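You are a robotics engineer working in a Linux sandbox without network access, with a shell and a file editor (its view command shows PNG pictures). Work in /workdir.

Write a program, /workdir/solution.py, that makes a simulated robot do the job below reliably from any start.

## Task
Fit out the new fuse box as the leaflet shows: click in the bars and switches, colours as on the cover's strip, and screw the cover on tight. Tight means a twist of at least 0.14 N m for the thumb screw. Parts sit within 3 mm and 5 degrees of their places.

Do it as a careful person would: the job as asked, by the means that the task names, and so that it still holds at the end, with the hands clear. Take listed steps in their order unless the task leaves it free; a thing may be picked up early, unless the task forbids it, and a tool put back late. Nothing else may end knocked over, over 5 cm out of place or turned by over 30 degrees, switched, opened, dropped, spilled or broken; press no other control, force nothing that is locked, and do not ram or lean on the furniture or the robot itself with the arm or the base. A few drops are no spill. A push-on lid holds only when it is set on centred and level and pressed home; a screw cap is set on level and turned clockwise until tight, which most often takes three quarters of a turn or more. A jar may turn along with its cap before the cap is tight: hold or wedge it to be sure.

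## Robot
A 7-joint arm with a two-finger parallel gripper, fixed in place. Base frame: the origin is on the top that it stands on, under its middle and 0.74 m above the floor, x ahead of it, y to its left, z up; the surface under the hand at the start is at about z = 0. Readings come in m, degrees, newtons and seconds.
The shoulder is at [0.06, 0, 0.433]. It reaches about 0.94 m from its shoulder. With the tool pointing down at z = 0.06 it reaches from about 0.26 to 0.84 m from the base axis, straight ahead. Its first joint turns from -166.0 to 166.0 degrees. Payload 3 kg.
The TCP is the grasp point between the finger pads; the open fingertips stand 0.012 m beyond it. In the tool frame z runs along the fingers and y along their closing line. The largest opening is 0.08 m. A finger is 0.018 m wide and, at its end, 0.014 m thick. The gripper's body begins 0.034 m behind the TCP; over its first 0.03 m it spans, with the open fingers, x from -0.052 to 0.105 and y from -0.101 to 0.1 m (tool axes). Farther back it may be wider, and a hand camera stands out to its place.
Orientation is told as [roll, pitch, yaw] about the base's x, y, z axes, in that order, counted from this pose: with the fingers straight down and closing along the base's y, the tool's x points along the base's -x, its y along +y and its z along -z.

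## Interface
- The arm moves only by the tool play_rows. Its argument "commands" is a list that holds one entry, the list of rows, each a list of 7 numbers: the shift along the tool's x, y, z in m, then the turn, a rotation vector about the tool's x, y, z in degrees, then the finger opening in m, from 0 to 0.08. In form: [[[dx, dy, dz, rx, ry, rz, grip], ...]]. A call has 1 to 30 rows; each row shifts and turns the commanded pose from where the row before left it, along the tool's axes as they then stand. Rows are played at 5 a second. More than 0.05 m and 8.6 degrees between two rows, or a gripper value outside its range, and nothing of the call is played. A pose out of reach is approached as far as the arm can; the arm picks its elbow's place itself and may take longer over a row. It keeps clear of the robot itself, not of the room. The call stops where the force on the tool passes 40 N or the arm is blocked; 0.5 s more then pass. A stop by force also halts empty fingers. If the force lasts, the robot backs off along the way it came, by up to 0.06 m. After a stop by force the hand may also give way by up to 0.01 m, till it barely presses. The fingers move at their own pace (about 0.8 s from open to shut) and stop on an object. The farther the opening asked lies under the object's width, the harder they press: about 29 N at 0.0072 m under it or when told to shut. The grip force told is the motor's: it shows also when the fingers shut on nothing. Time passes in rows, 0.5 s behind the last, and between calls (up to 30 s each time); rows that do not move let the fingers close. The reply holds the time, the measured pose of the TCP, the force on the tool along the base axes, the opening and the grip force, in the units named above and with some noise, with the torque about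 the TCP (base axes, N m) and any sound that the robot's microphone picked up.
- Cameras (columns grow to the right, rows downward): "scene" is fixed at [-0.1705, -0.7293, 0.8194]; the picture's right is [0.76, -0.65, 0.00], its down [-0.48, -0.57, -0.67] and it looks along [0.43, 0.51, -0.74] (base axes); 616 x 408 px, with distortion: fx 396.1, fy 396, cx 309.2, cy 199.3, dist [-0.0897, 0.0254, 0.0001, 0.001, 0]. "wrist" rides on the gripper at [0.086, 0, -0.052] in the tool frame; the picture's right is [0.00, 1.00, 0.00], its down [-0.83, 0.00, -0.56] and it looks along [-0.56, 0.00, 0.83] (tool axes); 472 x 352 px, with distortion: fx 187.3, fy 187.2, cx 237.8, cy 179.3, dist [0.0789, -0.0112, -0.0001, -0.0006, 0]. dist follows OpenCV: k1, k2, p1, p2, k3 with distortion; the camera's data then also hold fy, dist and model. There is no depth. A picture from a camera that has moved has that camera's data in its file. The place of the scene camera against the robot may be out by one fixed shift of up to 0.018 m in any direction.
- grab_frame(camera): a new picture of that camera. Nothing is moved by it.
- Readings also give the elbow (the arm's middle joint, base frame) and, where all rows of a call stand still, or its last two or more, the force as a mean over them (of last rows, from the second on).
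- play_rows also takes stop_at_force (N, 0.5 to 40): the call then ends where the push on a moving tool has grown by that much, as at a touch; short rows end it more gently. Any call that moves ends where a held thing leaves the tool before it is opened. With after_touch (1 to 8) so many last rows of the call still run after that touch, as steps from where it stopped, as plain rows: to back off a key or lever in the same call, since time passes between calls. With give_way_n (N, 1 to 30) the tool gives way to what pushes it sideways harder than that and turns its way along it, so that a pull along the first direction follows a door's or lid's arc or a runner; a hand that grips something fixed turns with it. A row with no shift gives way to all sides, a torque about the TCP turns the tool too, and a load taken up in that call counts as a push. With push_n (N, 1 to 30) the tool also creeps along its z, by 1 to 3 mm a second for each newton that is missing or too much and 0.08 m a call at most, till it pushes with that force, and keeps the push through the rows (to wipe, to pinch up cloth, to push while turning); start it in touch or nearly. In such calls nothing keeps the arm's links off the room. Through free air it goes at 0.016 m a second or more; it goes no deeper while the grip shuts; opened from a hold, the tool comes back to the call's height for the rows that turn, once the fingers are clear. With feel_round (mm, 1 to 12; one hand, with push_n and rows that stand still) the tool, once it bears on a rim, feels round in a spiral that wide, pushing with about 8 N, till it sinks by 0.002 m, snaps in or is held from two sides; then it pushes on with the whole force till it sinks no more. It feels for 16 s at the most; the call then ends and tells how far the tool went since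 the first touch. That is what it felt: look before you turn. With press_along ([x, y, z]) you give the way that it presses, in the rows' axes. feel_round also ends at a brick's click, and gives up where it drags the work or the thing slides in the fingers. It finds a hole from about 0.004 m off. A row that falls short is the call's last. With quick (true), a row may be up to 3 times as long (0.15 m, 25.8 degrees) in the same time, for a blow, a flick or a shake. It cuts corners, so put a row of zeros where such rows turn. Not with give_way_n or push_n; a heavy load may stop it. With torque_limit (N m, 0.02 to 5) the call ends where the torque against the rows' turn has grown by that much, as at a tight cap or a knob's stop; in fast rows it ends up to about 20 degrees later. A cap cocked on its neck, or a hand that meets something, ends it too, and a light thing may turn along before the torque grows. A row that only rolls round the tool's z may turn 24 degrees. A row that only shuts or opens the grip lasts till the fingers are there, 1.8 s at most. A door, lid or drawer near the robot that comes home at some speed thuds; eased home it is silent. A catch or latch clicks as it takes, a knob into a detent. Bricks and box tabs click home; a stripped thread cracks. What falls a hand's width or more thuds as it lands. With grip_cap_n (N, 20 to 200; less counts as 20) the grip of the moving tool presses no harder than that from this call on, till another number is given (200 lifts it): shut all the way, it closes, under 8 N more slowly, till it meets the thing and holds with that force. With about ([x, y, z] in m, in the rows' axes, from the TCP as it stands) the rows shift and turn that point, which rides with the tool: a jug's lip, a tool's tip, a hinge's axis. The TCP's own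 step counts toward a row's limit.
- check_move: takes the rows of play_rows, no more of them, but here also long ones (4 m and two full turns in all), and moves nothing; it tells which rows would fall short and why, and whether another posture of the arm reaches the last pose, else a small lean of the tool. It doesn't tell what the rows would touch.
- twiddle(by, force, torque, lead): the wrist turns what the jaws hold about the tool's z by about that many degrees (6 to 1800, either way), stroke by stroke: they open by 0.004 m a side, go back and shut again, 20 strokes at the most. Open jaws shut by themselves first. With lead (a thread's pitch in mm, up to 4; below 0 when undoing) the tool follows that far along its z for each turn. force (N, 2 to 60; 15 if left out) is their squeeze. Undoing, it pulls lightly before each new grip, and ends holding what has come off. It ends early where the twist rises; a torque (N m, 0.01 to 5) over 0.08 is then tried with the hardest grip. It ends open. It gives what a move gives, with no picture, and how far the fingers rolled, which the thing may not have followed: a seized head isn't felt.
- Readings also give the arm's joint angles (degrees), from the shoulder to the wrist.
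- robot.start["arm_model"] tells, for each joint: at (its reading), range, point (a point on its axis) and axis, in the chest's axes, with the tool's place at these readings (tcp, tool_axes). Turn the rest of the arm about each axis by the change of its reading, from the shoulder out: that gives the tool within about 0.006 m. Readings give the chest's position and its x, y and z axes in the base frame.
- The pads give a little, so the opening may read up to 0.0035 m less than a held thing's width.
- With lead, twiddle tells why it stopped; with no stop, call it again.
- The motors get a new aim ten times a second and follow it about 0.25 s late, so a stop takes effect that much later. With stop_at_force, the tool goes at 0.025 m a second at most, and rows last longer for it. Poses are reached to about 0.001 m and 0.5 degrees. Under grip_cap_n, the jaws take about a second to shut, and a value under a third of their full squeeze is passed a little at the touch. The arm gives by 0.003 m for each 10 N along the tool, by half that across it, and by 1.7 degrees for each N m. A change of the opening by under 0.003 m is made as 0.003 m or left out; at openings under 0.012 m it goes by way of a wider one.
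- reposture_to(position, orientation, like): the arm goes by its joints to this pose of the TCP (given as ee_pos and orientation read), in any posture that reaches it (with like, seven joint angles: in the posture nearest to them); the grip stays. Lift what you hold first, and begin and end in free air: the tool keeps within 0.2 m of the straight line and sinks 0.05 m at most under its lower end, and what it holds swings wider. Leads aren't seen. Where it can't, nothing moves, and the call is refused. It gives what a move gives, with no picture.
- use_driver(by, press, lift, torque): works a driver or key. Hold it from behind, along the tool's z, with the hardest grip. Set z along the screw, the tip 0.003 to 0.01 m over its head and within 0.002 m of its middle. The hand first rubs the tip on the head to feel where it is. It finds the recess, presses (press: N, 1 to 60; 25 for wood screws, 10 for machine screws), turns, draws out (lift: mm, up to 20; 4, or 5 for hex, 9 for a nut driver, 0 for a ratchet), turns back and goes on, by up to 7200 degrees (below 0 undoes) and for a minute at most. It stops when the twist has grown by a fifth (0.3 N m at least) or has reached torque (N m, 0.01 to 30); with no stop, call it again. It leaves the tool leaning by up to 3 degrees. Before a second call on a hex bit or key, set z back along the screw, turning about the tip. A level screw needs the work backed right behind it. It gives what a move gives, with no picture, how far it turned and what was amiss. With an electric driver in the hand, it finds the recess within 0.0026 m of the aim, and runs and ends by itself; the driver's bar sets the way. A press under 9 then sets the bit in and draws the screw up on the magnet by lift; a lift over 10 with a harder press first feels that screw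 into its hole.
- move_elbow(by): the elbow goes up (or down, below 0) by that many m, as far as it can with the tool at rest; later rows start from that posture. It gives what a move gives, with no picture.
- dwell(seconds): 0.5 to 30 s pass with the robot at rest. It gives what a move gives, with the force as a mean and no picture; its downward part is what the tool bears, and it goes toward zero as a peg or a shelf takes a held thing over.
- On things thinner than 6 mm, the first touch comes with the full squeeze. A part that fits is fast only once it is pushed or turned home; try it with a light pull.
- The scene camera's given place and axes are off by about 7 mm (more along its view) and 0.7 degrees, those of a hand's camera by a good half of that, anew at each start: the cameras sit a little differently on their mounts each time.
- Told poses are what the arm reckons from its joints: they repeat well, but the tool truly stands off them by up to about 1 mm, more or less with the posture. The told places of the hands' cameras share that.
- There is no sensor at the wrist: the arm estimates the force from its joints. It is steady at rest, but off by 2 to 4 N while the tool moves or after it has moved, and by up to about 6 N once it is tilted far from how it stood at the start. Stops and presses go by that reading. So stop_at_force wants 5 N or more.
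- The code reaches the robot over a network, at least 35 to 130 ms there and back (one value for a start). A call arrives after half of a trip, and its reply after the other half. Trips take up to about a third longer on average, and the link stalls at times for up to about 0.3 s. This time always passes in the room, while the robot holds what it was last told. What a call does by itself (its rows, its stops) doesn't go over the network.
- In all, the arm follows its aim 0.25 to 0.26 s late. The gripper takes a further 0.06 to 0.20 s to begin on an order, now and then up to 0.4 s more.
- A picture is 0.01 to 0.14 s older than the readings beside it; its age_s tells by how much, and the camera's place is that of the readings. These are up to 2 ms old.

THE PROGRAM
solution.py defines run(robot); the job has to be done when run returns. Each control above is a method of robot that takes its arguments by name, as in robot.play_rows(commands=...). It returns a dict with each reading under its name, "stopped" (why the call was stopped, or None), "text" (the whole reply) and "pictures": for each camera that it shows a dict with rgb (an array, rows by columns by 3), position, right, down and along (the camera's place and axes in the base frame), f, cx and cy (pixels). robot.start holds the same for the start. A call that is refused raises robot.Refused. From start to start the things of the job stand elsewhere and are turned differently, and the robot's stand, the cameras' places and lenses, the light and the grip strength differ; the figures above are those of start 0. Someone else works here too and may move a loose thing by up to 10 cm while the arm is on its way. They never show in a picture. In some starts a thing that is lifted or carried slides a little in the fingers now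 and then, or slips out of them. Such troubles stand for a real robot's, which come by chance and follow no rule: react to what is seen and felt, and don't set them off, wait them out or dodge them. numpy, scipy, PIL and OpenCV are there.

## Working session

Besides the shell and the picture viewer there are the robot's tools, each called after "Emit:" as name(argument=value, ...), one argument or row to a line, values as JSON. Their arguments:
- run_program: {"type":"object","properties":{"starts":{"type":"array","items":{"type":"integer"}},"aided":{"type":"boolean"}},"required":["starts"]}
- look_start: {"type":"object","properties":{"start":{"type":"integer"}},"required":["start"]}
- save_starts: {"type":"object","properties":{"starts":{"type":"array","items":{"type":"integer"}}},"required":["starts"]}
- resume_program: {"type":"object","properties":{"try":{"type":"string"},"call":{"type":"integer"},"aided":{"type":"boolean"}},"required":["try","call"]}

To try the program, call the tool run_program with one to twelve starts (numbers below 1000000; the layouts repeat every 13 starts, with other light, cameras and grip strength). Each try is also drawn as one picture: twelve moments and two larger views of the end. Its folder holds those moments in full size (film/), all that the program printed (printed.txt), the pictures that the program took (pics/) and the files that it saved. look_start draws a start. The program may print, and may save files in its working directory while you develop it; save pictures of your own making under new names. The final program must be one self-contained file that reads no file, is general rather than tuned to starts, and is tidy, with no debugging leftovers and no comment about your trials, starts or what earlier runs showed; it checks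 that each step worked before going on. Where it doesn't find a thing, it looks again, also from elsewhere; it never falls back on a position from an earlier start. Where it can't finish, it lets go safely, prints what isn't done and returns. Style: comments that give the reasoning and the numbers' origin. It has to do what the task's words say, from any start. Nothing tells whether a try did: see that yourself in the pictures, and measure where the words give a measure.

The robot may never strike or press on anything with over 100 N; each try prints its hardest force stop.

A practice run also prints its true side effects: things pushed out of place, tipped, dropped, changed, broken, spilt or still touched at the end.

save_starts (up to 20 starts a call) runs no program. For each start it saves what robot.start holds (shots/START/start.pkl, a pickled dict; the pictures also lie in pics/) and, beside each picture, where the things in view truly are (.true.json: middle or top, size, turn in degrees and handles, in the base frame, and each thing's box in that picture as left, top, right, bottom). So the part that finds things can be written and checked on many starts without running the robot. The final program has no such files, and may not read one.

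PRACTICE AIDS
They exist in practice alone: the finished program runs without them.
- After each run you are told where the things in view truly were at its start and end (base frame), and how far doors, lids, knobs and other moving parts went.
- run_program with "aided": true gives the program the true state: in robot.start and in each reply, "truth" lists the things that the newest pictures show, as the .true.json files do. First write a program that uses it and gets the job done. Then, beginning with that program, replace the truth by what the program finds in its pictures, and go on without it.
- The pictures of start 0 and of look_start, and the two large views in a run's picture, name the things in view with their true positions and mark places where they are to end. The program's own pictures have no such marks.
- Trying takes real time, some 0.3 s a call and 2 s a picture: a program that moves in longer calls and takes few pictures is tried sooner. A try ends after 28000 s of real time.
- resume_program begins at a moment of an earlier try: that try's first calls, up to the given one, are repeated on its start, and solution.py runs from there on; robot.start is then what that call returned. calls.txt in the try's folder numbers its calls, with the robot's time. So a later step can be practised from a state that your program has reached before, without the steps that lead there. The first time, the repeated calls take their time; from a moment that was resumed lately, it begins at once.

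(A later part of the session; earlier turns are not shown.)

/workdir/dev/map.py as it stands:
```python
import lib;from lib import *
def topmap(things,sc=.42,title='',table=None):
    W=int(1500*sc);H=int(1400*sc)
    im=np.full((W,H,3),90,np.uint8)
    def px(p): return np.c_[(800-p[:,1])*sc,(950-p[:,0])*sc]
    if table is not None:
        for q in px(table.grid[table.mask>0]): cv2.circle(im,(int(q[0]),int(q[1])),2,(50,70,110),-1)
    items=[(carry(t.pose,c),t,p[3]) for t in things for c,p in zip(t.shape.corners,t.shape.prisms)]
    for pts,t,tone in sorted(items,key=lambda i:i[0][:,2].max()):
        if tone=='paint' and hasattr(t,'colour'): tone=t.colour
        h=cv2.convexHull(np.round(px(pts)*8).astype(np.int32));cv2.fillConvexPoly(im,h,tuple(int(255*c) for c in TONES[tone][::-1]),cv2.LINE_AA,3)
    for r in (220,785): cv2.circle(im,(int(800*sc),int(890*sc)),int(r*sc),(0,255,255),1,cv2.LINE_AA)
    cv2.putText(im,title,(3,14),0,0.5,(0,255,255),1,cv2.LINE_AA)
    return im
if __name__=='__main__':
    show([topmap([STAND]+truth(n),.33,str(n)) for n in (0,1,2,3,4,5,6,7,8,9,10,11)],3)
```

```bash
cd /workdir; cat src/g_hands.py
```

```text
# ------------------------------------------------------------------ looking, gripping, moving

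# How far a held thing may be off in the fingers. The pads set it square; as a rule it keeps the height
# and the slant that it stood with, but it can slide down, or swing about their line.
STEADY, SLID, SWUNG = (1.5, 1, .1, .1, .05, .5), (1.5, 1, 2.5, .1, .05, .5), (1.5, 1, 2.5, .1, 2, .5)


class Worker:
    """The arm, its camera and what they know of the bench."""

    def __init__(self, robot):
        self.arm, self.bench, self.table = Arm(robot), Bench(), None
        self.eye = Eye(inverse(self.arm.pose) @ camera_pose(robot.start['pictures']['wrist']))
        # The thing in the fingers, and how it is held.
        self.held = self.grip = None

    # ---------------------------------------------------------- moving

    @property
    def load(self):
        return self.held.at(inverse(self.grip.pose)) if self.held else None

    def holds(self, grip):
        """Whether the opening is that of the grip; the pads give by up to 3.5 mm."""
        return max(grip.width - 3.8, .5) < self.arm.width < grip.width + min(3.6, .6 * grip.width)

    def check_hold(self):
        """Keep track of the held thing."""
        if self.held:
            self.held.pose = self.arm.pose @ self.load.pose
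            if not self.holds(self.grip):
                thing = self.held
                self.arm.play([self.arm.aim] * 4)
                # Fingers that don't shut in that time still hold it, by other faces.
                thing.lost, self.held = True, thing if self.arm.width > .5 else None
                self.grip = self.grip._replace(width=self.arm.width, opening=min(self.arm.width + 14, 80))
                raise Trouble(f'the {thing.name} has slipped')

    def move(self, goal, step=45.0, **options):
        reached = self.arm.go(goal, step, **options)
        self.check_hold()
        return reached

    def feel_to(self, goal):
        """Go slowly and stop at a touch; the force reading is up to 4 N off while the arm moves."""
        return self.move(goal, 4.0, stop_at_force=9)

    def travel(self, goal, opening=None, then=()):
        """Go to a pose over the top of everything. False if that or what follows is out of reach."""
        arm = self.arm
        legs = route(arm.aim, goal, self.grip.width if self.held else opening, self.load,
                     [thing for thing in self.bench.tall if thing is not self.held])
        for leg in legs or ():
            if not self.held:
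                arm.grip = float(opening)
            if leg is legs[-1] and not arm.can(leg + list(then)):
                return False
            reached = arm.play(leg)
            self.check_hold()
            if not reached:
                self.rise()
            # At the goal there may be little room, so only a wrist that has flipped is put right there.
            arm.untwist(50 if leg is legs[-1] else 15)
            self.check_hold()
            if not reached:
                raise Trouble('the arm was stopped on its way')
        return bool(legs)

    def rise(self):
        top = raised(self.arm.aim, self.arm.width, self.load)
        self.move(top, 20.0)

    # ---------------------------------------------------------- looking

    def photo(self):
        arm = self.arm
        return Photo(arm.robot.grab_frame(camera='wrist')['pictures']['wrist'], self.eye, arm.pose[:3, 3], arm.width)

    def look_at(self, point, spin=0.0, distance=280.0):
        """A photo of a point from about this distance, or None."""
        outward = unit((point - SHOULDER) * (1, 1, 0))
        tool = tool_pose(0, 0, 0, math.degrees(math.atan2(outward[1], outward[0])) + spin)
        # Aim with the upper half of the picture; the fingers hide some of the lower.
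        ray = (tool @ self.eye.mount)[:3, :3] @ unit(np.array((0, -.15, 1)))
        tool[:3, 3] = point - distance * ray - carry(tool, self.eye.mount[:3, 3])
        for out, up in sorted(itertools.product(range(-300, 301, 30), (0, 60, 120)), key=lambda step: math.hypot(*step)):
            goal = shift(*outward[:2] * out, up) @ tool
            if ease(goal) > 20 and room(hand(goal, 0), self.bench.tall) > 25 and self.travel(goal, 0):
                return self.photo()
        return None

    def views(self, centre, reach, distance=280.0):
        """Photos that cover the table round centre, the nearest first, each with the point that it is aimed at."""
        points = square_grid(centre, 4, .75 * distance, 0).reshape(-1, 3)
        offsets = np.linalg.norm(points - points[len(points) // 2], axis=1)
        for count, index in enumerate(np.argsort(offsets, kind='stable')):
            point = points[index]
            wanted = not count or (self.table.bears(MODELS[SCREW].at(shift(*point))) if self.table else point[0] > -100)
            if offsets[index] <= reach and wanted and 150 < np.linalg.norm((point - SHOULDER)[:2]) < 950:
                if photo := self.look_at(point, 90.0 * (count % 2), distance):
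                    yield point, photo

    def survey(self):
        """Find the kit, and how the camera truly sits on the hand."""
        arm, bench, photos = self.arm, self.bench, []
        arm.grip = 0.0
        # Steep and slanting views in turn, all from higher than the leaflet stands.
        ring = [from_polar([azimuth, 380, 330, 0, 5, 0] if k % 2 else [azimuth, 420, 340, 0, 25, 0])
                for k, azimuth in enumerate(range(-70, 99, 21))]
        for pose in ring if to_polar(arm.pose)[0] < 14 else ring[::-1]:
            arm.play(arc(arm.aim, pose))
            photos.append(self.photo())
        bench.discover(['box'], photos)
        for point, photo in self.views((400, 0), 450, 480.0) if bench.missing(['box']) else ():
            photos.append(photo)
            bench.discover(['box'], photos[-3:], point, 300)
            if not bench.missing(['box']):
                break
        if bench.missing(['box']):
            raise Trouble('the box is nowhere to be seen')
        fit(bench.things, photos, [STAND], radii=(8, 5, 3, 2, 2, 2), calibrate=True)
        self.eye.calibrated = True
        bench.discover(['cover'], photos, bench.box.middle, 480)
        # The leaflet leans behind the box. Anywhere else, the room's long edges could pass for it.
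        behind = carry(bench.box.pose, (0, 260, 0))
        bench.discover(['leaflet'], photos, behind, 220)
        # Only views with the hand turned tell a shift of the camera from a shift of the box.
        for spin, distance in ((90, 230), (170, 280), (90, 300), (-70, 260)):
            if photo := self.look_at(bench.box.middle, spin, distance + 150 * bool(bench.missing(['leaflet']))):
                photos.append(photo)
                fit(bench.named('box', 'cover'), photos, bench.tall, radii=(9, 6, 4, 3, 2, 2), calibrate=True)
                bench.discover(['leaflet'], photos, behind, 220)
        for leaflet in bench.named('leaflet'):
            bench.refresh(leaflet, photos)
        back = next((leaflet.pose for leaflet in bench.named('leaflet')), bench.box.pose @ shift(y=220))
        bench.fixtures = [STAND, Thing('wall', WALL, upright(*back[:2, 3], yaw_of(back)))]
        names = [name for name in KIT if name != 'leaflet']
        bench.discover(names, photos, bench.box.middle, 620)
        self.confirm()
        self.table = Table(bench.things, photos)
        self.complete(names, photos)
        self.table = Table(bench.things, photos)
        bench.things += [MODELS[SCREW].at(rack.pose @ hole) for rack in bench.named(RACK) for hole in RACK_HOLES]
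        return True

    def shows_again(self, thing):
        """Clutter can pass for a part in one view, so a doubtful find has to show in another."""
        photos = (self.look_at(thing.middle, spin, 240) for spin in (45, 135))
        return any(photo and self.bench.refresh(thing, [photo]) for photo in photos)

    def confirm(self):
        for thing in [thing for thing in self.bench.things if thing.doubtful]:
            if not self.shows_again(thing):
                self.bench.things.remove(thing)
            thing.doubtful = False

    def complete(self, names, photos=None):
        """Look closer, all over the table, for the things of these kinds that are still missing."""
        bench, photos = self.bench, [] if photos is None else photos
        for point, photo in self.views(bench.box.middle, 650) if bench.missing(names) else ():
            photos.append(photo)
            bench.discover(names, photos[-1:] + photos[-3:-1], point, 190)
            self.confirm()
            if not bench.missing(names):
                break

    def pick_out(self, thing, photo, centre):
        """Follow up what a photo seems to show of a fallen part from two more sides. Returns its pose, or None."""
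        # It may have knocked its neighbours aside.
        self.check_round(thing.at(shift(*centre)), [photo])
        guesses = [guess for guess in glimpses(thing, photo, self.bench.but(thing), centre, 170) if self.table.bears(guess, 0)]
        for _ in range(2):
            if guesses:
                place, others = guesses[0].middle, self.bench.but(thing)
                near = [guess for guess in guesses if np.linalg.norm(guess.middle - place) < 45]
                guesses = [guess for guess in guesses if guess not in near]
                closer = [one for spin in (60, 150) if (one := self.look_at(place, spin, 180 + thing.shape.radius))]
                near = near[:4] + [guess for one in closer for guess in glimpses(thing, one, others, place, 40)[:4]]
                if closer and (pose := pin_down(near, [photo, *closer], others)) is not None:
                    return pose
        return None

    def find_again(self, thing):
        """Search for a thing that is not where it was: round its old place first, then ever farther.

        Returns the photo that shows it."""
        bench, old, thing.lost = self.bench, thing.middle * (1, 1, 0), True
        if thing.name == SCREW:
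            # A screw stands only in its rack, which may have been moved with it.
            rack = bench.named(RACK)[0]
            photo = self.find_again(rack)
            for hole in RACK_HOLES:
                thing.pose = rack.pose @ hole
                if room([thing], bench.but(rack), 1) > 0 and bench.refresh(thing, [photo]):
                    thing.lost = False
                    return photo
        distance = 380.0 if thing.shape.radius > 120 else 280.0
        sides = ((old, photo) for spin in (90, 170) if (photo := self.look_at(old, spin, distance)))
        for point, photo in itertools.chain(self.views(old, 0, distance), sides, self.views(old, 650, distance), self.views(old, 300, .7 * distance)):
            pose = None
            if thing.name in ('box', 'cover', RACK):
                found = candidates(thing.at(np.eye(4)), [photo], bench.but(thing, *bench.named(SCREW)), point, 170, 3)
                pose = next((seen.pose for strength, seen in found
                             if self.table.bears(seen, 0) and (strength > 2.5 or self.shows_again(seen))), None)
            if pose is None and thing.name in RESTS:
                pose = self.pick_out(thing, photo, point)
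            if pose is not None:
                # Several lost parts of one kind may be taken for each other.
                twins = [other for other in bench.named(thing.name) if other.lost]
                for other in twins if len(twins) > 1 else ():
                    other.colours = []
                thing.pose, thing.lost, thing.fresh = pose, False, True
                bench.note_colour(thing, [photo])
                return photo
        raise Stuck(f'the {thing.name} is nowhere to be seen')

    def check_round(self, thing, photos):
        """Measure a thing's neighbours anew; those that have gone are marked as lost."""
        for other in self.bench.but(thing, self.held, *self.bench.tall):
            if gap(other, thing, 121) < 120:
                other.lost = self.bench.refresh(other, photos) is False

    # ---------------------------------------------------------- gripping

    def grasp(self, thing, grips, then=lambda grip: (), suits=lambda: True):
        """Take a thing by the first of the grips that the arm can do, with what is to follow. False if there is none."""
        arm = self.arm
        for grip in itertools.islice(grips, 8):
            tool = thing.pose @ grip.pose @ grip.skew
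            if self.travel(above(thing, tool, grip.opening), grip.opening, [tool, *then(grip)]):
                break
            thing.snags.append(tool)
        else:
            return False
        photos = [self.photo()]
        seen = self.bench.refresh(thing, photos)
        thing.lost = seen is False or not (seen or thing.fresh)
        self.check_round(thing, photos)
        planned, tool, thing.fresh = tool, thing.pose @ grip.pose @ grip.skew, False
        if thing.lost or not suits() or max(apart(planned, tool)) > 12 or leeway(thing, grip, self.bench.but(thing), False) < 0:
            raise Trouble(f'the {thing.name} is not as it seemed')
        self.move(above(thing, tool, grip.opening))
        if not (self.feel_to(tool) and arm.open(0) and self.holds(grip)):
            arm.open(grip.opening)
            thing.snags.append(tool)
            thing.lost = True
            raise Trouble(f'the fingers do not get round the {thing.name}')
        self.held, self.grip = thing, Grip(grip.pose @ inverse(tool) @ arm.pose, grip.width, grip.opening)
        return True

    def measure_hold(self, photo):
        """See how the held thing really sits between the fingers. False if the photo doesn't tell."""
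        def attempt(pose, slack, doubt=0.0):
            seen = self.held.at(photo.tool @ pose)
            (share,), _ = fit([seen], [photo], self.bench.but(self.held), slack, (8, 5, 3, 2, 2), frame=photo.tool)
            return share - doubt, inverse(photo.tool) @ seen.pose

        known = self.load.pose
        tries = [attempt(shift(z=slid) @ known, SLID, .01 * slid) for slid in (0, 4, 8)]
        tries += [attempt(turn(y=swung) @ known, SWUNG, .1) for swung in (6, -6)]
        if self.held.name in (NARROW, WIDE) and known[2, 2] < -.9:
            tries.append(attempt(known @ turn(z=180), SLID, .15))
        if max(share for share, _ in tries) < .6:
            tries += [attempt(turn(y=swung) @ shift(z=slid) @ known, SWUNG, .15) for swung in range(-54, 55, 12) for slid in (0, 8)]
        share, pose = max(tries, key=lambda one: one[0])
        if share > .45:
            # One photo tells the range only to 1 %, which would show as a sideways error, too.
            if abs(pose[2, 3] - known[2, 3]) < 2 and apart(pose, known)[1] < 3:
                pose = attempt(known, STEADY)[1]
            self.held.pose, self.grip = photo.tool @ pose, self.grip._replace(pose=inverse(pose))
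        return share > .45

    def release(self, opening):
        thing, self.held = self.held, None
        self.arm.open(opening)
        self.move(above(thing, self.arm.aim, opening), 20.0)

    def put_down(self, placed):
        """Stand the held thing on the table as placed shows it. False if that is out of reach."""
        thing, planned = self.held, placed.pose @ self.grip.pose
        if not self.travel(raised(planned, self.grip.width, self.load), then=[planned]):
            return False
        sure, tool = self.measure_hold(self.photo()), placed.pose @ self.grip.pose
        if apart(planned, tool)[1] > 12:
            raise Trouble(f'the {thing.name} has swung in the fingers')
        self.move(raised(tool, self.grip.width, self.load))
        self.feel_to(shift(z=-1.5 if sure else -8) @ tool)
        if sure and thing.pose[2, 3] - placed.pose[2, 3] > 6:
            raise Trouble(f'something is in the way of the {thing.name}')
        thing.pose, thing.lost = placed.pose, thing.lost or not sure or thing.name == SCREW
        self.release(self.grip.opening)
        return True

    def let_go(self):
        """Lift the hand clear, and leave anything held on a free spot: at rest if possible, else as it hangs."""
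        self.rise()
        if thing := self.held:
            others = self.bench.but(thing)
            for posture in settled(thing), resting(thing, thing.pose):
                spots = (placed for placed in free_spots(posture, thing.middle, (0, 45, -45, 90, -90), others, self.table)
                         if leeway(placed, self.grip, others) > 5)
                if any(map(self.put_down, itertools.islice(spots, 0, 30, 5))):
                    return
            self.feel_to(shift(z=-lowest([thing]) - 1.5) @ self.arm.aim)
            self.release(self.grip.opening)

    def set_aside(self, thing, seat, keep_out=()):
        """Carry a part to a free spot from which it can be fitted. False if there is no way."""
        for grips, placed in carries(thing, seat, self.bench.but(thing), keep_out, self.table, self.bench.tall):
            def then(grip):
                up, over = (raised(one.pose @ grip.pose, grip.width, thing.at(inverse(grip.pose))) for one in (thing, placed))
                return [up, *arc(up, over), placed.pose @ grip.pose]

            if self.grasp(thing, grips, then):
                return self.put_down(placed)
        return False

    def nudge(self, thing):
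        """Slide a part that no grip can get at. The pads have more hold on it than the table has."""
        arm, thing.lost, thing.snags = self.arm, True, []
        for tool, leg in nudges(thing, self.bench.but(thing), self.table):
            if self.travel(above(thing, tool, 0), 0, [tool, shift(*leg) @ tool]):
                self.feel_to(tool)
                arm.press(7)
                arm.press(7, min(30, round(np.linalg.norm(leg) / 4)), leg)
                thing.pose = shift(*leg) @ thing.pose
                return

    def drag(self, thing, leg):
        """Slide a large thing over the table and see where it ends."""
        grips = drag_grips(thing, leg, self.bench.but(thing), self.table)
        if not self.grasp(thing, grips, lambda grip: [shift(*leg) @ thing.pose @ grip.pose]):
            raise Trouble(f'no grip on the {thing.name} is within reach')
        # The arm sags under a sideways pull and would press the heavy box on to the table, so that is eased up a little.
        # It then takes some 13 N to move; twice that means it has met something.
        lift = 4 * (thing.name == 'box')
        self.move(shift(z=lift) @ self.arm.aim)
        self.move(shift(*leg) @ self.arm.aim, 10.0, stop_at_force=30)
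        self.move(shift(z=-thing.pose[2, 3].clip(0, lift)) @ self.arm.aim)
        self.release(self.grip.opening)
        self.find_again(thing)
```

```bash
cd /workdir; cat src/h_job.py
```

```text
# ------------------------------------------------------------------ the job

# Heights in the box: a screw's tip when it rests on the thread, and the TCP that holds its knob all the way down.
SCREW_REST, KNOB_Z = 68.5, 98.0
# The task asks for 0.14 N m; the rest is a margin for the arm's estimate.
TIGHT = .2, .16


class Job(Worker):
    """The leaflet's steps."""

    def __init__(self, robot):
        super().__init__(robot)
        self.slots, self.done = [], []
        # The strokes made on each screw, and how often a switch has not clicked into a slot of some colour.
        self.strokes, self.misfits = collections.Counter(), collections.Counter()

    def persist(self, action, tries=14):
        """Repeat an action until it reports success; each trouble leaves the hand empty and clear."""
        reason = 'it did not come out right'
        for _ in range(tries):
            try:
                self.let_go()
                # The search for one thing may show that another has gone.
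                for thing in self.bench.things * 2:
                    if thing.lost:
                        self.find_again(thing)
                if action():
                    return
            except Trouble as trouble:
                reason = str(trouble)
        raise Stuck(reason)

    def one(self, name):
        self.complete([name])
        if not self.bench.named(name):
            raise Trouble(f'the {name} is nowhere to be seen')
        return self.bench.named(name)[0]

    # ---------------------------------------------------------- getting ready

    def read_cover(self):
        cover = self.one('cover')
        # Two sides, since glare can wash the colours out.
        photos = [photo for spin in (0, 90) if (photo := self.look_at(carry(cover.pose, (0, STRIP_Y, COVER_TOP)), spin, 220))]
        cover.lost = not (photos and self.bench.refresh(cover, photos))
        self.slots = None if cover.lost else read_strip(cover, photos, self.bench.but(cover))
        return bool(self.slots)

    def make_way(self, thing, seat, keep_out=(), insist=True):
        """Move a part out of keep_out, to where it can be picked up for its seat."""
        bench = self.bench
        loose = [other for other in bench.named(*BAR_SEATS, NARROW, WIDE) if other is not thing and not other.lost]
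        fixed = bench.but(thing, *loose)
        if thing.name == 'cover':
            return self.shift_cover(thing, seat, keep_out, fixed, loose)
        if self.set_aside(thing, seat, keep_out):
            return None
        # A part that is hemmed in needs its neighbours moved first.
        for (grip, *_), _ in carries(thing, seat, fixed, keep_out, self.table, bench.tall) if insist else ():
            space = hand(thing.pose @ grip.pose @ grip.skew, grip.opening)
            for other in loose:
                if room(space, [other]) < 6:
                    self.make_way(other, bench.box.pose @ usual_seat(other), [*keep_out, *space], False)
            return self.make_way(thing, seat, keep_out, False)
        self.nudge(thing)
        raise Trouble(f'there is no way to move the {thing.name} to a free spot')

    def shift_cover(self, cover, seat, keep_out, fixed, loose):
        """Slide the cover to where its handle is within reach; failing that, to where it can be carried off."""
        def merit(grips):
            def rate(pose):
                moved = cover.at(pose)
                return max(leeway(moved, grip, fixed) for grip in grips) if room([moved], keep_out, 16) > 15 else 0
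            return rate

        handles = [grip for grip in fitting_grips(cover) if seat_leeway(cover, grip, seat, self.bench.tall) > 0]
        sides = [grip for grip in pinches(cover, 3) if abs(grip.pose[0, 3]) < 100]
        if not (handles and self.slide(cover, merit(handles), fixed, loose, keep_out) or self.set_aside(cover, seat, keep_out)
                or self.slide(cover, merit(sides), fixed, loose, keep_out)):
            raise Trouble('there is no room to move the cover')

    def slide(self, thing, merit, fixed, loose, keep_out=()):
        for legs, in_the_way in slides(thing, merit, fixed, loose, self.table):
            path = sweep(thing, legs)
            goal = (path[-1] if thing.name == 'box' else keep_out[-1] if keep_out else self.bench.box).pose
            for other in in_the_way:
                if room([other], path, 13) < 12:
                    self.make_way(other, goal @ usual_seat(other), [*path, *keep_out])
            ends = thing.middle + np.cumsum(legs, 0)
            for end in ends:
                self.drag(thing, (end - thing.middle) * (1, 1, 0))
            return True
        return False

    def place_box(self):
        """Close to its base the arm can't hold its fingers straight down, so the box may have to be drawn out."""
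        bench = self.bench
        merit, loose = box_merit(bench.box.pose, bench.tall), bench.named(*BAR_SEATS, NARROW, WIDE, 'cover')
        if merit < 7 and self.slide(bench.box, lambda pose: box_merit(pose, bench.tall) - max(merit + 4, 0),
                                    bench.but(bench.box, *loose), loose):
            return False
        if merit < 0:
            raise Trouble('there is no room to slide the box')
        return True

    # ---------------------------------------------------------- fitting

    def fetch(self, things, seat, suits=lambda thing: True):
        """Pick up the handiest of these parts. False if one had to be moved first."""
        bench = self.bench
        place = bench.box.pose @ seat
        model = MODELS[things[0].name]
        if max(seat_leeway(model, grip, place, bench.tall) for grip in fitting_grips(model)) < 0:
            self.place_box()
            return False
        # One that has fallen into the box would be in the others' way.
        things = [thing for thing in things if gap(thing, bench.box) < 3] or things
        options = [(direct_grips(thing, place, bench.but(thing), bench.tall), thing) for thing in things]
        grips, thing = max(options, key=lambda pair: (pair[0][0][0] if pair[0] else 0) - gap(pair[1], bench.box, 900) / 100)
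        if self.grasp(thing, (grip for _, grip in grips), lambda grip: [raised(thing.pose @ grip.pose, grip.width, thing.at(inverse(grip.pose)))],
                      lambda: suits(thing)):
            return True
        self.make_way(thing, place)
        return False

    def tool_for(self, seat, x=0.0, y=0.0, z=0.0):
        """The tool's pose that has the held part this far from its seat."""
        return self.bench.box.pose @ shift(x, y, z) @ seat @ self.grip.pose

    def measure(self):
        """Measure the held part and the box in one photo, so that the camera's own errors cancel."""
        photo, box = self.photo(), self.bench.box
        self.measure_hold(photo)
        if not self.bench.refresh(box, [photo]):
            box.lost = True
            self.rise()
            self.find_again(box)
            return False
        return True

    def bring(self, seat, x, z):
        """Carry the held part over the box and lower it to x and z from its seat."""
        def as_planned():
            return (self.measure() and apart(near, self.tool_for(seat, x, z=z))[1] < 12
                    and room(hand(self.tool_for(seat), self.grip.width), [self.bench.box], 1) > .3)

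        for _ in range(4):
            near = self.tool_for(seat, x, z=z)
            if not self.travel(raised(near, self.grip.width, self.load), then=[self.tool_for(seat)]):
                break
            if as_planned():
                near = self.tool_for(seat, x, z=z)
                self.move(raised(near, self.grip.width, self.load))
                if self.feel_to(near) and as_planned():
                    return
        raise Trouble(f'the {self.held.name} does not get to its place')

    def push_home(self, forces, **options):
        """Press with growing force until the part clicks."""
        heard = ''
        for force in forces:
            self.arm.press(force, **options)
            options, heard = {}, heard + self.arm.heard
            # A click can jolt the arm into a stop by force, after which it backs off; then it presses once more.
            if 'snap' in heard and 'limit' not in str(self.arm.reply['stopped']):
                break
        # The arm bends a little under the load, so a part may slip home only as that ends.
        self.arm.press(2, 3)
        self.check_hold()
        return 'snap' in heard + self.arm.heard

    def sits(self, thing, seat):
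        """Whether a photo shows the top of a part that has been let go within 2.5 mm of where it belongs."""
        photo, box, top = self.photo(), self.bench.box, (0, 0, thing.shape.high[2])
        self.bench.refresh(box, [photo])
        thing.pose = home = box.pose @ seat
        fit([thing], [photo], self.bench.but(thing), (.5, 2, 2, 4, .5, .5), (12, 8, 5, 3, 2, 2), frame=home)
        return np.linalg.norm(carry(thing.pose, top) - carry(home, top)) < 2.5

    def leave(self, seat):
        """Let go of a fitted part. One that has clicked in but springs back is taken and pressed again."""
        thing, opening = self.held, FITTING[self.held.name][2]
        self.release(opening)
        for _ in range(0 if thing.name in ('cover', SCREW) else 2):
            if self.sits(thing, seat) or not self.grasp(thing, [self.grip._replace(opening=opening)]):
                break
            self.feel_to(self.tool_for(seat))
            self.push_home((18, 30, 30))
            self.release(opening)
        self.bench.join(thing, seat)

    def fit_bar(self, name):
        seat = bar_seat(name)
        if not self.fetch([self.one(name)], seat):
            return False
        # The clips stand 6 mm over the floor and leave 0.6 mm all round.
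        for _ in range(3):
            self.bring(seat, 0, 8)
            self.move(self.tool_for(seat, z=7))
            self.arm.settle(self.tool_for(seat, z=7))
            if self.push_home((8, 18, 26, 30), feel_round=2):
                self.leave(seat)
                return True
        raise Trouble(f'the {name} does not click in')

    def switches_for(self, slot):
        """The loose switches of a slot's colour; all are matched to all open slots at once."""
        loose, slots = self.bench.named(NARROW, WIDE), [other for other in self.slots if other not in self.done]
        costs = [[hue_cost(thing.colours, colour) + .3 * self.misfits[thing, colour] + 9 * ((thing.name == WIDE) != (modules == 2))
                  for colour, modules, _ in slots] for thing in loose]
        return [loose[a] for a, b in zip(*linear_sum_assignment(np.reshape(costs, (-1, len(slots)))))
                if slots[b][0] == slot[0] and costs[a][b] < 9]

    def fit_switch(self, slot):
        colour, _, x = slot
        if not self.switches_for(slot):
            self.complete([NARROW, WIDE])
        if not self.switches_for(slot):
            raise Trouble(f'no {colour} switch is to be seen')
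        seat = shift(x, 0, ON_RAIL)
        if not self.fetch(self.switches_for(slot), seat, lambda thing: thing in self.switches_for(slot)):
            return False
        # Each switch comes down 2 mm clear of the last and moves up to it just over the rail; the last one does so
        # over the rail's end stop, which stands 18 mm above the seat. The row has 0.3 mm of play per switch.
        height = 22 if x < -90 else 9
        for extra in (.2, -.7, 1):
            self.bring(seat, -2, 23)
            self.feel_to(self.tool_for(seat, -2, z=height))
            self.move(self.tool_for(seat, extra, z=height), 1.0)
            self.feel_to(self.tool_for(seat, extra, z=7))
            if self.push_home((10, 18, 26, 30, 30)):
                self.leave(seat)
                self.done.append(slot)
                return True
        self.misfits[self.held, colour] += 1
        raise Trouble(f'the {colour} switch does not click in')

    def fit_cover(self):
        seat = shift(z=RIM)
        if not self.fetch([self.one('cover')], seat):
            return False
        # The window meets the switches' noses 16 mm over the seat, with 1 mm of play all round.
        self.bring(seat, 0, 21)
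        for x, y in ((0, 0), (0, 1), (0, -1), (1, 0), (-1, 0)):
            self.move(self.tool_for(seat, x, y, 19))
            self.arm.settle(self.tool_for(seat, x, y, 19))
            self.feel_to(self.tool_for(seat, x, y, -1))
            if self.held.pose[2, 3] < RIM + 3:
                self.leave(seat)
                return True
        raise Trouble('the cover does not go down')

    def screw_tool(self, x):
        """Where each stroke on a screw begins. The fingers clear the switches only within 30 degrees of the box's y axis."""
        box = self.bench.box.pose
        yaw = max((0, 180), key=lambda yaw: min(ease(box @ tool_pose(x, 0, z, yaw + end)) for end in (-30, 30) for z in (KNOB_Z, 150)))
        return box @ tool_pose(x, 0, KNOB_Z, yaw + 30)

    def fit_screw(self, x):
        bench, seat = self.bench, shift(x, 0, SCREW_REST)
        if not self.fetch(bench.named(SCREW), seat):
            return False

        def merit(seat):
            placed = self.held.at(bench.box.pose @ seat)
            return (min(leeway(placed, self.grip._replace(opening=FITTING[SCREW][2]), [bench.box, *bench.tall]), 10)
                    - abs(to_polar(self.tool_for(seat))[5] - to_polar(self.screw_tool(x))[5]) / 100)

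        seat = max((seat @ turn(z=yaw) for yaw in range(0, 360, 15)), key=merit)
        for _ in range(3):
            self.bring(seat, 0, 15)
            self.move(self.tool_for(seat, z=13))
            self.arm.settle(self.tool_for(seat, z=13))
            self.arm.press(5, feel_round=3)
            self.check_hold()
            # The tip goes 10 mm down through the cover before it meets the thread.
            if self.held.pose[2, 3] < SCREW_REST + 4:
                self.leave(seat)
                return True
        raise Trouble('the screw does not go into its hole')

    def tighten(self, x):
        arm, box = self.arm, self.bench.box
        if not self.travel(raised(self.screw_tool(x), 32), 32):
            raise Trouble('the screw is out of reach')
        box.lost = not self.bench.refresh(box, [self.photo()])
        if box.lost or not (self.move(raised(self.screw_tool(x), 32)) and self.feel_to(self.screw_tool(x))):
            return False
        # Six turns of 0.8 mm bring a screw home. Most of that needs no feel, and plain rows are quicker.
        while self.strokes[x] < 27:
            self.strokes[x] += 3
            arm.spin(60, 3)
            arm.go(self.screw_tool(x))
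        tight = slipped = 0
        for _ in range(40):
            # The fingers slip at about 0.22 N m, weak ones sooner; then less is asked.
            arm.twiddle(by=60, force=40, torque=TIGHT[slipped > 1], lead=.8)
            if arm.width < 27:
                raise Trouble('the screw is not between the fingers')
            reached = 'torque asked' in str(arm.reply['stopped'])
            tight, slipped = tight + reached, slipped + (not reached and arm.reply.get('strokes', 1) > 1)
            # The arm's estimate of the twist is rough, so it has to show twice.
            if tight > 1:
                return True
            arm.go(self.screw_tool(x))
        raise Trouble('the screw does not get tight')

    def steps(self):
        yield 'finding the kit', self.survey
        yield 'reading the cover', self.read_cover
        yield 'bringing the box within reach', self.place_box
        for name in BAR_SEATS:
            yield f'the {name}', functools.partial(self.fit_bar, name)
        # The leaflet has the wide switches first, then the row from their end on.
        for slot in sorted(self.slots, key=lambda slot: (-slot[1], -slot[2])):
            yield f'the {slot[0]} switch', functools.partial(self.fit_switch, slot)
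        yield 'the cover', self.fit_cover
        for x in (-POST_X, POST_X):
            yield 'a thumb screw', functools.partial(self.fit_screw, x)
            yield 'tightening a thumb screw', functools.partial(self.tighten, x)


def run(robot):
    job = Job(robot)
    try:
        for step, action in job.steps():
            job.persist(action)
    except Stuck as trouble:
        print(f'Not done: {step} and all after it, because {trouble}.')
    with contextlib.suppress(Trouble):
        job.let_go()
```

```bash
cd /workdir; cat dev/ideal.py | head -90; cat dev/t50.py
```

```text
"""ideal-world recovery test: ideal.py first_seed count [kinds]"""
from lib import *
import lib
from map import topmap
class FakeArm:
    def __init__(s): s.aim=s.pose=tool_pose(420,0,250,0);s.grip=s.width=0.;s.job=None;s.want=0
    def play(s,poses,**o):
        ok=all(reach_left(p)>-6 for p in poses);s.aim=s.pose=poses[-1];s.width=s.grip or s.want
        return ok
    def can(s,poses): return all(reach_left(p)>-1 for p in poses)
    def go(s,goal,step=45,**o): return s.play(straight(s.aim,goal))
    def untwist(s,*a): pass
    def press(s,*a): pass
    def open(s,o): s.grip=s.width=float(o);return True
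class Ideal(Job):
    def __init__(s,bench,table):
        s.arm,s.bench,s.table=FakeArm(),bench,table;s.held=s.grip=None;s.slots,s.done=[],[];s.log=[];s.misfits=collections.Counter()
    def photo(s): return None
    def holds(s,g): return True
    def measure_hold(s,p): return True
    def check_round(s,t,p): pass
    def find_again(s,t):
        if t.lost and s.log[-2:]==['lost']*2: raise Fatal('stuck')
        if t.lost: s.log.append('lost')
        t.lost=False
        if t.name==SCREW and abs(t.pose[2,2]-math.cos(math.radians(115)))<.02: t.pose=shift(*t.middle[:2])@settled(t).pose
    def put_down(s,placed):
        t=s.held;r=Job.put_down(s,placed);s.log.append(f'{t.name[:4]}>{twist(placed.pose).round(0)}' if r else 'noput')
        if r: s.find_again(t)
        return r
    def nudge(s,t):
        m=t.middle;Job.nudge(s,t)
        if np.linalg.norm(t.middle-m)>1: s.log.append(f'nudge{(t.middle-m)[:2].round()}')
    def drag(s,t,leg): s.log.append(f'drag {t.name}{leg[:2].round()}');Job.drag(s,t,leg)
Bench.refresh=lambda *a:True
class Fatal(Exception): pass
RUNS=[r for r in sorted(glob.glob('/workdir/runs/02[57]_*')) if len(glob.glob(r+'/s*.pkl'))>18]
def add_wall(b):
    back=next((l.pose for l in b.named('leaflet')),b.box.pose@shift(y=220))
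    b.fixtures=[STAND,Thing('wall',WALL,upright(*back[:2,3],yaw_of(back)))]
def case(seed,kinds=None):
    g=np.random.default_rng(seed);run=RUNS[g.integers(len(RUNS))]
    kind=g.choice(kinds or ['bar','bar','busbar','wide','narrow','narrow','narrow','screw'])
    step={'bar':g.integers(3,5),'busbar':5,'wide':g.integers(6,8),'narrow':g.integers(8,16),'screw':g.choice([17,19]),'cover':16}[kind]
    b,tb=sstate(run+f'/s{step:02d}.pkl');add_wall(b)
    names={'bar':[BARS[step-3]] if step<5 else [],'busbar':['busbar'],'wide':[WIDE],'narrow':[NARROW],'screw':[SCREW],'cover':['cover']}[kind]
    c=b.named(*names);t=c[g.integers(len(c))]
    for _ in range(500):
        a,e=to_polar(shift(*t.middle)@FINGERS_DOWN),to_polar(shift(*b.box.middle)@FINGERS_DOWN)
        f=g.choice([0,g.random()]);az=np.radians(a[0]+(e[0]-a[0])*f);r=np.clip(a[1],420,720)*(1-f)+np.clip(e[1],420,720)*f if f else a[1]
        xy=SHOULDER[:2]+r*np.array([np.cos(az),np.sin(az)])+g.normal(0,g.choice([20,20,70]),2)
        tum=RESTS[t.name];tum=tum[g.integers(len(tum))]
        new=upright(*xy,g.uniform(0,360) if kind!='cover' else yaw_of(t.pose)+g.normal(0,15))@resting(t,tum).pose
        m=t.at(new)
        if room([m],b.but(t),3)>.5 and not any(overlap(m,o) for o in b.but(t)) and tb.bears(m) and not any(carry(inverse(l.pose),m.middle)[2]<0 and abs(carry(inverse(l.pose),m.middle)[0])<210 for l in b.named('leaflet')): break
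    t.pose=new
    seat=shift(g.choice([-133,133]),0,SCREW_REST) if kind=='screw' else shift(z=RIM) if kind=='cover' else shift(g.uniform(-99,90),0,ON_RAIL) if kind in('wide','narrow') else bar_seat(t.name)
    return run,b,tb,t,seat
def attempt(seed,kinds=None):
    run,b,tb,t,seat=case(seed,kinds);j=Ideal(b,tb);p0=twist(t.pose).round(0);t0=time.process_time();ok='ok'
    try: j.persist(lambda:j.fetch([t],seat))
    except (Trouble,Stuck,Fatal) as e: ok='FAIL '+str(e)
    return ok,f'{seed} {run[-2:]} {t.name} {p0} cpu {time.process_time()-t0:.0f} {ok} '+' '.join(j.log),len(j.log)
if __name__=='__main__':
    a,n=int(sys.argv[1]),int(sys.argv[2]);bad=0
    for seed in range(a,a+n):
        ok,line,k=attempt(seed,sys.argv[3:] or None);bad+=ok!='ok'
        if ok!='ok' or k>4 or 'nudge' in line: print(line[:230],flush=True)
    print('failed',bad,'of',n)
import sys,signal,cProfile,pstats
from ideal import *
class TO(BaseException): pass
def h(*a): raise TO()
signal.signal(signal.SIGALRM,h);signal.alarm(int(sys.argv[1]))
run,b,tb,t,seat=case(int(sys.argv[2]),sys.argv[3:] or None);print(run,t.name,twist(t.pose).round(),flush=True)
j=Ideal(b,tb);p=cProfile.Profile();p.enable()
try: j.persist(lambda:j.fetch([t],seat));print('ok')
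except (TO,Stuck,Fatal) as e: print(repr(e))
p.disable();print(j.log);pstats.Stats(p).sort_stats('cumtime').print_stats(22)
```

```bash
cd /workdir; cat src/e_bench.py
```

```text
# ------------------------------------------------------------------ what lies on the bench

NARROW, WIDE, SCREW, RACK = 'breaker', 'wide switch', 'thumb screw', 'screw rack'
# The leaflet's list of parts: colour and width in modules of each switch.
SWITCHES = [('red', 2), ('purple', 2), ('green', 1), ('yellow', 1), ('orange', 1), *[('black', 1)] * 2, *[('blue', 1)] * 3]
# One model for each kind of thing, as it stands at the start, and how many the kit has.
MODELS = {model.name: model for model in (
    Thing('box', box_shape(), np.eye(4)), Thing('cover', cover_shape(), np.eye(4)),
    Thing('leaflet', leaflet_shape(), turn(x=60)), Thing(RACK, rack_shape(), np.eye(4)),
    Thing('neutral bar', bar_shape('blue'), np.eye(4)), Thing('earth bar', bar_shape('green'), np.eye(4)),
    Thing('busbar', busbar_shape(), np.eye(4)), Thing(WIDE, breaker_shape(2), np.eye(4)),
    Thing(NARROW, breaker_shape(1), np.eye(4)), Thing(SCREW, screw_shape(), np.eye(4)))}
KIT = {**dict.fromkeys(MODELS, 1), WIDE: 2, NARROW: 8, SCREW: 0}
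RACK_HOLES = [shift(x, 0, 8) for x in (-25, 25)]
# How a part can come to rest on the table.
RESTS = {**dict.fromkeys((NARROW, WIDE, *BAR_SEATS), [np.eye(4), turn(y=90), turn(y=-90), turn(x=90), turn(x=-90), turn(y=180)]),
         SCREW: [turn(y=90), turn(y=180)], 'cover': [np.eye(4)]}
# How a switch can lean on its neighbour.
LEANS = [turn(y=angle) for angle in (45, -45, 135, -135)] + [turn(x=45), turn(x=-45)]


def resting(model, tumble):
    """The model tumbled over, with its middle above the origin and its lowest point on the table."""
    tumbled = model.at(tumble)
    return model.at(shift(*-tumbled.middle[:2], -tumbled.bounds[0][2]) @ tumble)


def settled(thing):
    """The same for the way that the thing would come to rest from its present slant."""
    rest = max(RESTS[thing.name], key=lambda tumble: tumble[2, :3] @ thing.pose[2, :3])
    return resting(thing, turn(z=yaw_of(thing.pose @ inverse(rest))) @ rest)


def evidence(share, count):
    """Above 1 for a real thing; clutter matches up to half of a model's edges."""
    return (share - .46) * math.sqrt(min(count, 100))


def in_view(thing, photos, others):
    """The share of a thing (of the leaflet: of its lower half) that at least one of the photos has a free view of."""
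    points = carry(thing.pose, thing.shape.points[::7])
    points, seen = points[points[:, 2] < 140], False
    for photo in photos:
        rays = points - photo.pose[:3, 3]
        depth = render(photo.pose[:3, 3], unit(rays), others)[0]
        seen |= photo.inside(photo.project(points), 12) & (depth > np.linalg.norm(rays, axis=1))
    return seen.mean()


def candidates(model, photos, others, centre, reach, most=6):
    """Things like the model that the photos show round centre, each with the evidence for it."""
    found, eye = [], photos[0].eye
    finder, fix = Finder(model, photos, others), eye.fix
    coarse = round(finder.cell * 1.3)
    # One long edge, such as the table's, fits any model whose other edges are out of view.
    poses = [pose for _, pose in finder.search(centre, reach)
             if np.linalg.norm((pose[:3, 3] - SHOULDER)[:2]) < 920 and in_view(model.at(pose), photos, others) > .65]
    for pose in poses[:most]:
        if finder.cell > 5:
            pose = max(finder.peaks(pose[:2, 3], 40), key=lambda peak: peak[0], default=(0, pose))[1]
        for flip in (0, 180) if len(finder.yaws) < 36 else (0,):
            thing = model.at(pose @ turn(z=flip))
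            (share,), (count,) = fit([thing], photos, others, radii=(coarse, .7 * coarse, 4, 3, 2, 2), calibrate=not eye.calibrated)
            if evidence(share, count) > 1 and not any(overlap(thing, other) for other in others) and in_view(thing, photos, others) > .6:
                colours = colours_of(thing, model.shape.tone, photos, others)
                # A nearly whole outline counts even where shade or print spoils the colour.
                if evidence(share, count) > 4 or colours and np.median(affinity(np.concatenate(colours), model.shape.tone)) > .3:
                    found.append((evidence(share, count), thing))
            eye.fix = fix
    return sorted(found, key=lambda pair: -pair[0])


def cuts_into(thing, other):
    """Whether a part would reach well into one of the solid things. The leaflet is solid, too, and its drawings look like parts."""
    if other.name == 'leaflet':
        x, _, z = carry(inverse(other.pose) @ thing.pose, thing.shape.vertices).T
        return ((abs(x) < other.shape.high[0]) & (z < -8)).any()
    return other.name in ('box', NARROW, WIDE) and overlap(thing, other) and gap(thing, other) < -5


def fit_freely(thing, photos, others):
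    """Fit a part that may lean any way. Returns the evidence for it, less if nothing bears it or it is inside something."""
    (share,), (count,) = fit([thing], photos, others, (20, 20, 8, 12, 12, 15), (max(6, thing.shape.radius // 15), 5, 4, 3, 2, 2))
    colours = colours_of(thing, thing.shape.tone, photos, others)
    if (not colours or np.median(affinity(np.concatenate(colours), thing.shape.tone)) < .3 or in_view(thing, photos, others) < .55
            or any(cuts_into(thing, other) for other in others)):
        return 0.0
    afloat = min(lowest([thing]), room([thing], [other for other in others if other.name not in ('leaflet', 'wall')]))
    return evidence(share, count / len(photos)) - max(abs(afloat) - 3, 0) / 8


def glimpses(thing, photo, others, centre, reach):
    """Poses in which a photo may show a fallen part, on the table, on top of something or leaning, the likeliest first."""
    found, leans = [], [(lean, 0) for lean in LEANS if thing.name in (NARROW, WIDE)]
    for tumble, height in [*itertools.product(RESTS[thing.name], (0, 20, 40)), *leans]:
        model = thing.at(shift(z=height) @ resting(thing, tumble).pose)
        hiding = [other for other in others if not height or other.name not in ('box', 'cover', RACK)]
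        for _, pose in Finder(model, [photo], hiding).search(centre, reach)[:3]:
            for flip in (0, 180) if thing.name not in BAR_SEATS and tumble[2, 2] > .9 else (0,):
                seen = thing.at(pose @ turn(z=flip))
                found.append((fit_freely(seen, [photo], others), seen))
    return [seen for strength, seen in sorted(found, key=lambda pair: -pair[0]) if strength > .6]


def pin_down(guesses, photos, others):
    """The pose of a fallen part that agrees with photos from several sides, or None."""
    def attempt(seen):
        return fit_freely(seen, photos, others), seen

    strength, best = max(map(attempt, guesses), key=lambda pair: pair[0])
    for _ in range(3):
        middle = shift(*best.middle)
        jolts = [best.at(middle @ untwist(six) @ inverse(middle) @ best.pose) for step in (8, -8) for six in np.diag([1, 1, 1, 2, 2, 2]) * step]
        before, (strength, best) = strength, max((strength, best), *map(attempt, jolts), key=lambda pair: pair[0])
        if strength < before + .2:
            break
    # Most parts end flat on the table, and knowing that makes the fit more exact.
    flat = best.at(shift(*best.middle[:2]) @ settled(best).pose)
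    (share,), (count,) = fit([flat], photos, others)
    if evidence(share, count / len(photos)) > max(strength - .4, 1.5):
        return flat.pose
    return best.pose if strength > 1.5 else None


class Bench:
    """The loose things that have been found, kept up to date from wrist photos.

    A part that has been fitted becomes part of the box's shape."""

    def __init__(self):
        self.things, self.wanted, self.fixtures = [], dict(KIT), [STAND]

    def named(self, *names):
        return [thing for thing in self.things if thing.name in names]

    @property
    def box(self):
        return self.named('box')[0]

    @property
    def tall(self):
        """What reaches into the height of travel."""
        return self.fixtures + self.named('leaflet') + [bar for bar in self.named('busbar') if abs(bar.pose[2, 0]) > .9]

    def but(self, *things):
        return [thing for thing in self.fixtures + self.things if thing not in things and not thing.lost]

    def missing(self, names=KIT):
        return [name for name in names if len(self.named(name)) < self.wanted[name]]

    def discover(self, names, photos, centre=(400, 0), reach=700):
        """Add what the photos show of the kinds still missing, the surest first."""
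        found = [pair for name in self.missing(names) for pair in candidates(
            MODELS[name], photos, self.but(), centre, reach, 4 + 5 * (self.wanted[name] - len(self.named(name))))]
        for strength, thing in sorted(found, key=lambda pair: -pair[0]):
            if self.missing([thing.name]) and not any(overlap(thing, other) for other in self.but()):
                thing.doubtful = strength < 2.5
                # A bar looks the same from both ends; as it is laid out, it points the way that the box does.
                if thing.name in BAR_SEATS and thing.pose[:3, 0] @ self.box.pose[:3, 0] < 0:
                    thing.pose = thing.pose @ turn(z=180)
                self.things.append(thing)
                self.note_colour(thing, photos)
                if thing.colours or thing.name == 'busbar':
                    self.refresh(thing, photos)

    def note_colour(self, thing, photos):
        """A switch's model takes on the colour seen; with a wrong one its two ends would be confused."""
        if thing.name in (NARROW, WIDE):
            modules = 1 + (thing.name == WIDE)
            thing.colours += colours_of(MODELS[thing.name].at(thing.pose), 'paint', photos, self.but(thing))
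            if thing.colours:
                thing.shape = breaker_shape(modules, min((colour for colour, width in SWITCHES if width == modules),
                                                         key=lambda colour: hue_cost(thing.colours, colour)))

    def refresh(self, thing, photos):
        """Fit a thing anew. True if it is seen, False if it is gone, None if the photos can't tell."""
        def attempt(start):
            moved = thing.at(thing.pose @ start)
            (share,), (count,) = fit([moved], photos, self.but(thing), (5, 5, .02, .02, .02, 4), (8, 5, 3, 2, 2))
            return share, count, moved.pose

        share, count, pose = first = attempt(np.eye(4))
        if thing.name in (NARROW, WIDE) and thing.pose[2, 2] > .9:
            share, count, pose = max(first, attempt(turn(z=180)), key=lambda one: one[0])
        elif thing.name == 'busbar':
            # One pin farther along, all but a ninth of it fits just as well.
            share, count, pose = next((one for x in (-MODULE, MODULE) if (one := attempt(shift(x)))[0] > share + .07), first)
        elif thing.name in ('box', 'cover') and share < .8:
            # Their long edges fit nearly as well when they have moved lengthwise, so only a clear gain counts.
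            others = (attempt(shift(x)) for x in (-9, 9, -18, 18))
            share, count, pose = next((one for one in others if one[0] > max(.8, share + .12)), first)
        # Where a thing is expected, less will do than in a search.
        if evidence(share + .15, count) > 1:
            thing.pose = pose
            self.note_colour(thing, photos)
            return True
        return False if count > 30 and share < .33 else None

    def join(self, thing, pose):
        self.things.remove(thing)
        self.wanted[thing.name] -= 1
        self.box.shape = self.box.shape.joined(thing.shape, pose)


class Table:
    """Where a thing may be set down: among the things that stand on the table, and on like wood near them."""
    CELL = 10

    def __init__(self, things, photos):
        self.grid = square_grid((350, 0), 80, self.CELL, 0)
        feet = np.concatenate([carry(thing.pose, thing.shape.vertices) for thing in things])
        among = cv2.fillConvexPoly(np.zeros(self.grid.shape[:2], np.uint8), cv2.convexHull(self.cells(feet[feet[:, 2] < 20])), 1)
        views, votes = np.zeros((2, *among.shape))
        hues = [shade(photo.sample(photo.project(self.grid), cv2.blur(photo.image, (3, 3))))[..., 1:] for photo in photos]
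        seen = [photo.inside(photo.project(self.grid)) & (photo.sample(photo.project(self.grid), photo.free_of([STAND, *things])) > .9)
                for photo in photos]
        wood = np.median(np.concatenate([hue[mask & (among > 0)] for hue, mask in zip(hues, seen)]), 0)
        for hue, mask in zip(hues, seen):
            views += mask
            votes += mask & (np.linalg.norm(hue - wood, axis=-1) < .5 * np.linalg.norm(wood))
        bare = cv2.medianBlur(np.uint8((votes > .6 * views) | among), 5) & cv2.dilate(among, np.ones((41, 41)))
        for thing in things:
            if thing.name == 'leaflet':
                # It stands at the back, where a wall may be near.
                bare[(self.grid - thing.pose[:3, 3]) @ unit(thing.pose[:3, 1] * (1, 1, 0)) > 60] = 0
        self.mask = cv2.erode(bare, np.ones((3, 3)))

    def cells(self, points):
        return np.round((points[:, :2] - self.grid[0, 0, :2]) / self.CELL).astype(np.int32).clip(0, len(self.grid) - 1)

    def overhang(self, things):
        """How far these things reach out beyond the table, where other furniture may stand."""
        columns, rows = self.cells(np.concatenate([carry(thing.pose, thing.shape.vertices) for thing in things])).T
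        return self.CELL * cv2.distanceTransform(1 - self.mask, cv2.DIST_L2, 3)[rows, columns].max()

    def bears(self, thing, share=.7):
        """Whether the thing, shrunk about its middle to this share of its size, lies over the table."""
        columns, rows = self.cells(thing.middle + (carry(thing.pose, thing.shape.vertices) - thing.middle) * share).T
        return self.mask[rows, columns].all()


def read_strip(cover, photos, others):
    """The switches' colours and places along the rail, as the cover's strip shows them."""
    colours = [colour for colour, modules in SWITCHES for _ in range(modules)]
    places = (np.arange(len(colours)) - (len(colours) - 1) / 2) * MODULE
    costs = []
    for x in places:
        patch = Thing('patch', Shape([label(x - 6.5, x + 6.5, STRIP_Y - 2.5, STRIP_Y + 2.5, COVER_TOP, 'paint')]), cover.pose)
        samples = colours_of(patch, 'paint', photos, others)
        if not samples:
            return None
        costs.append([hue_cost(samples, colour) for colour in colours])
    order = [colours[k] for k in linear_sum_assignment(costs)[1]]
    slots = []
    while order:
        colour, modules = order[0], dict(SWITCHES)[order[0]]
        if order[:modules] != [colour] * modules:
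            return None
        slots.append((colour, modules, places[:modules].mean()))
        order, places = order[modules:], places[modules:]
    return slots
```

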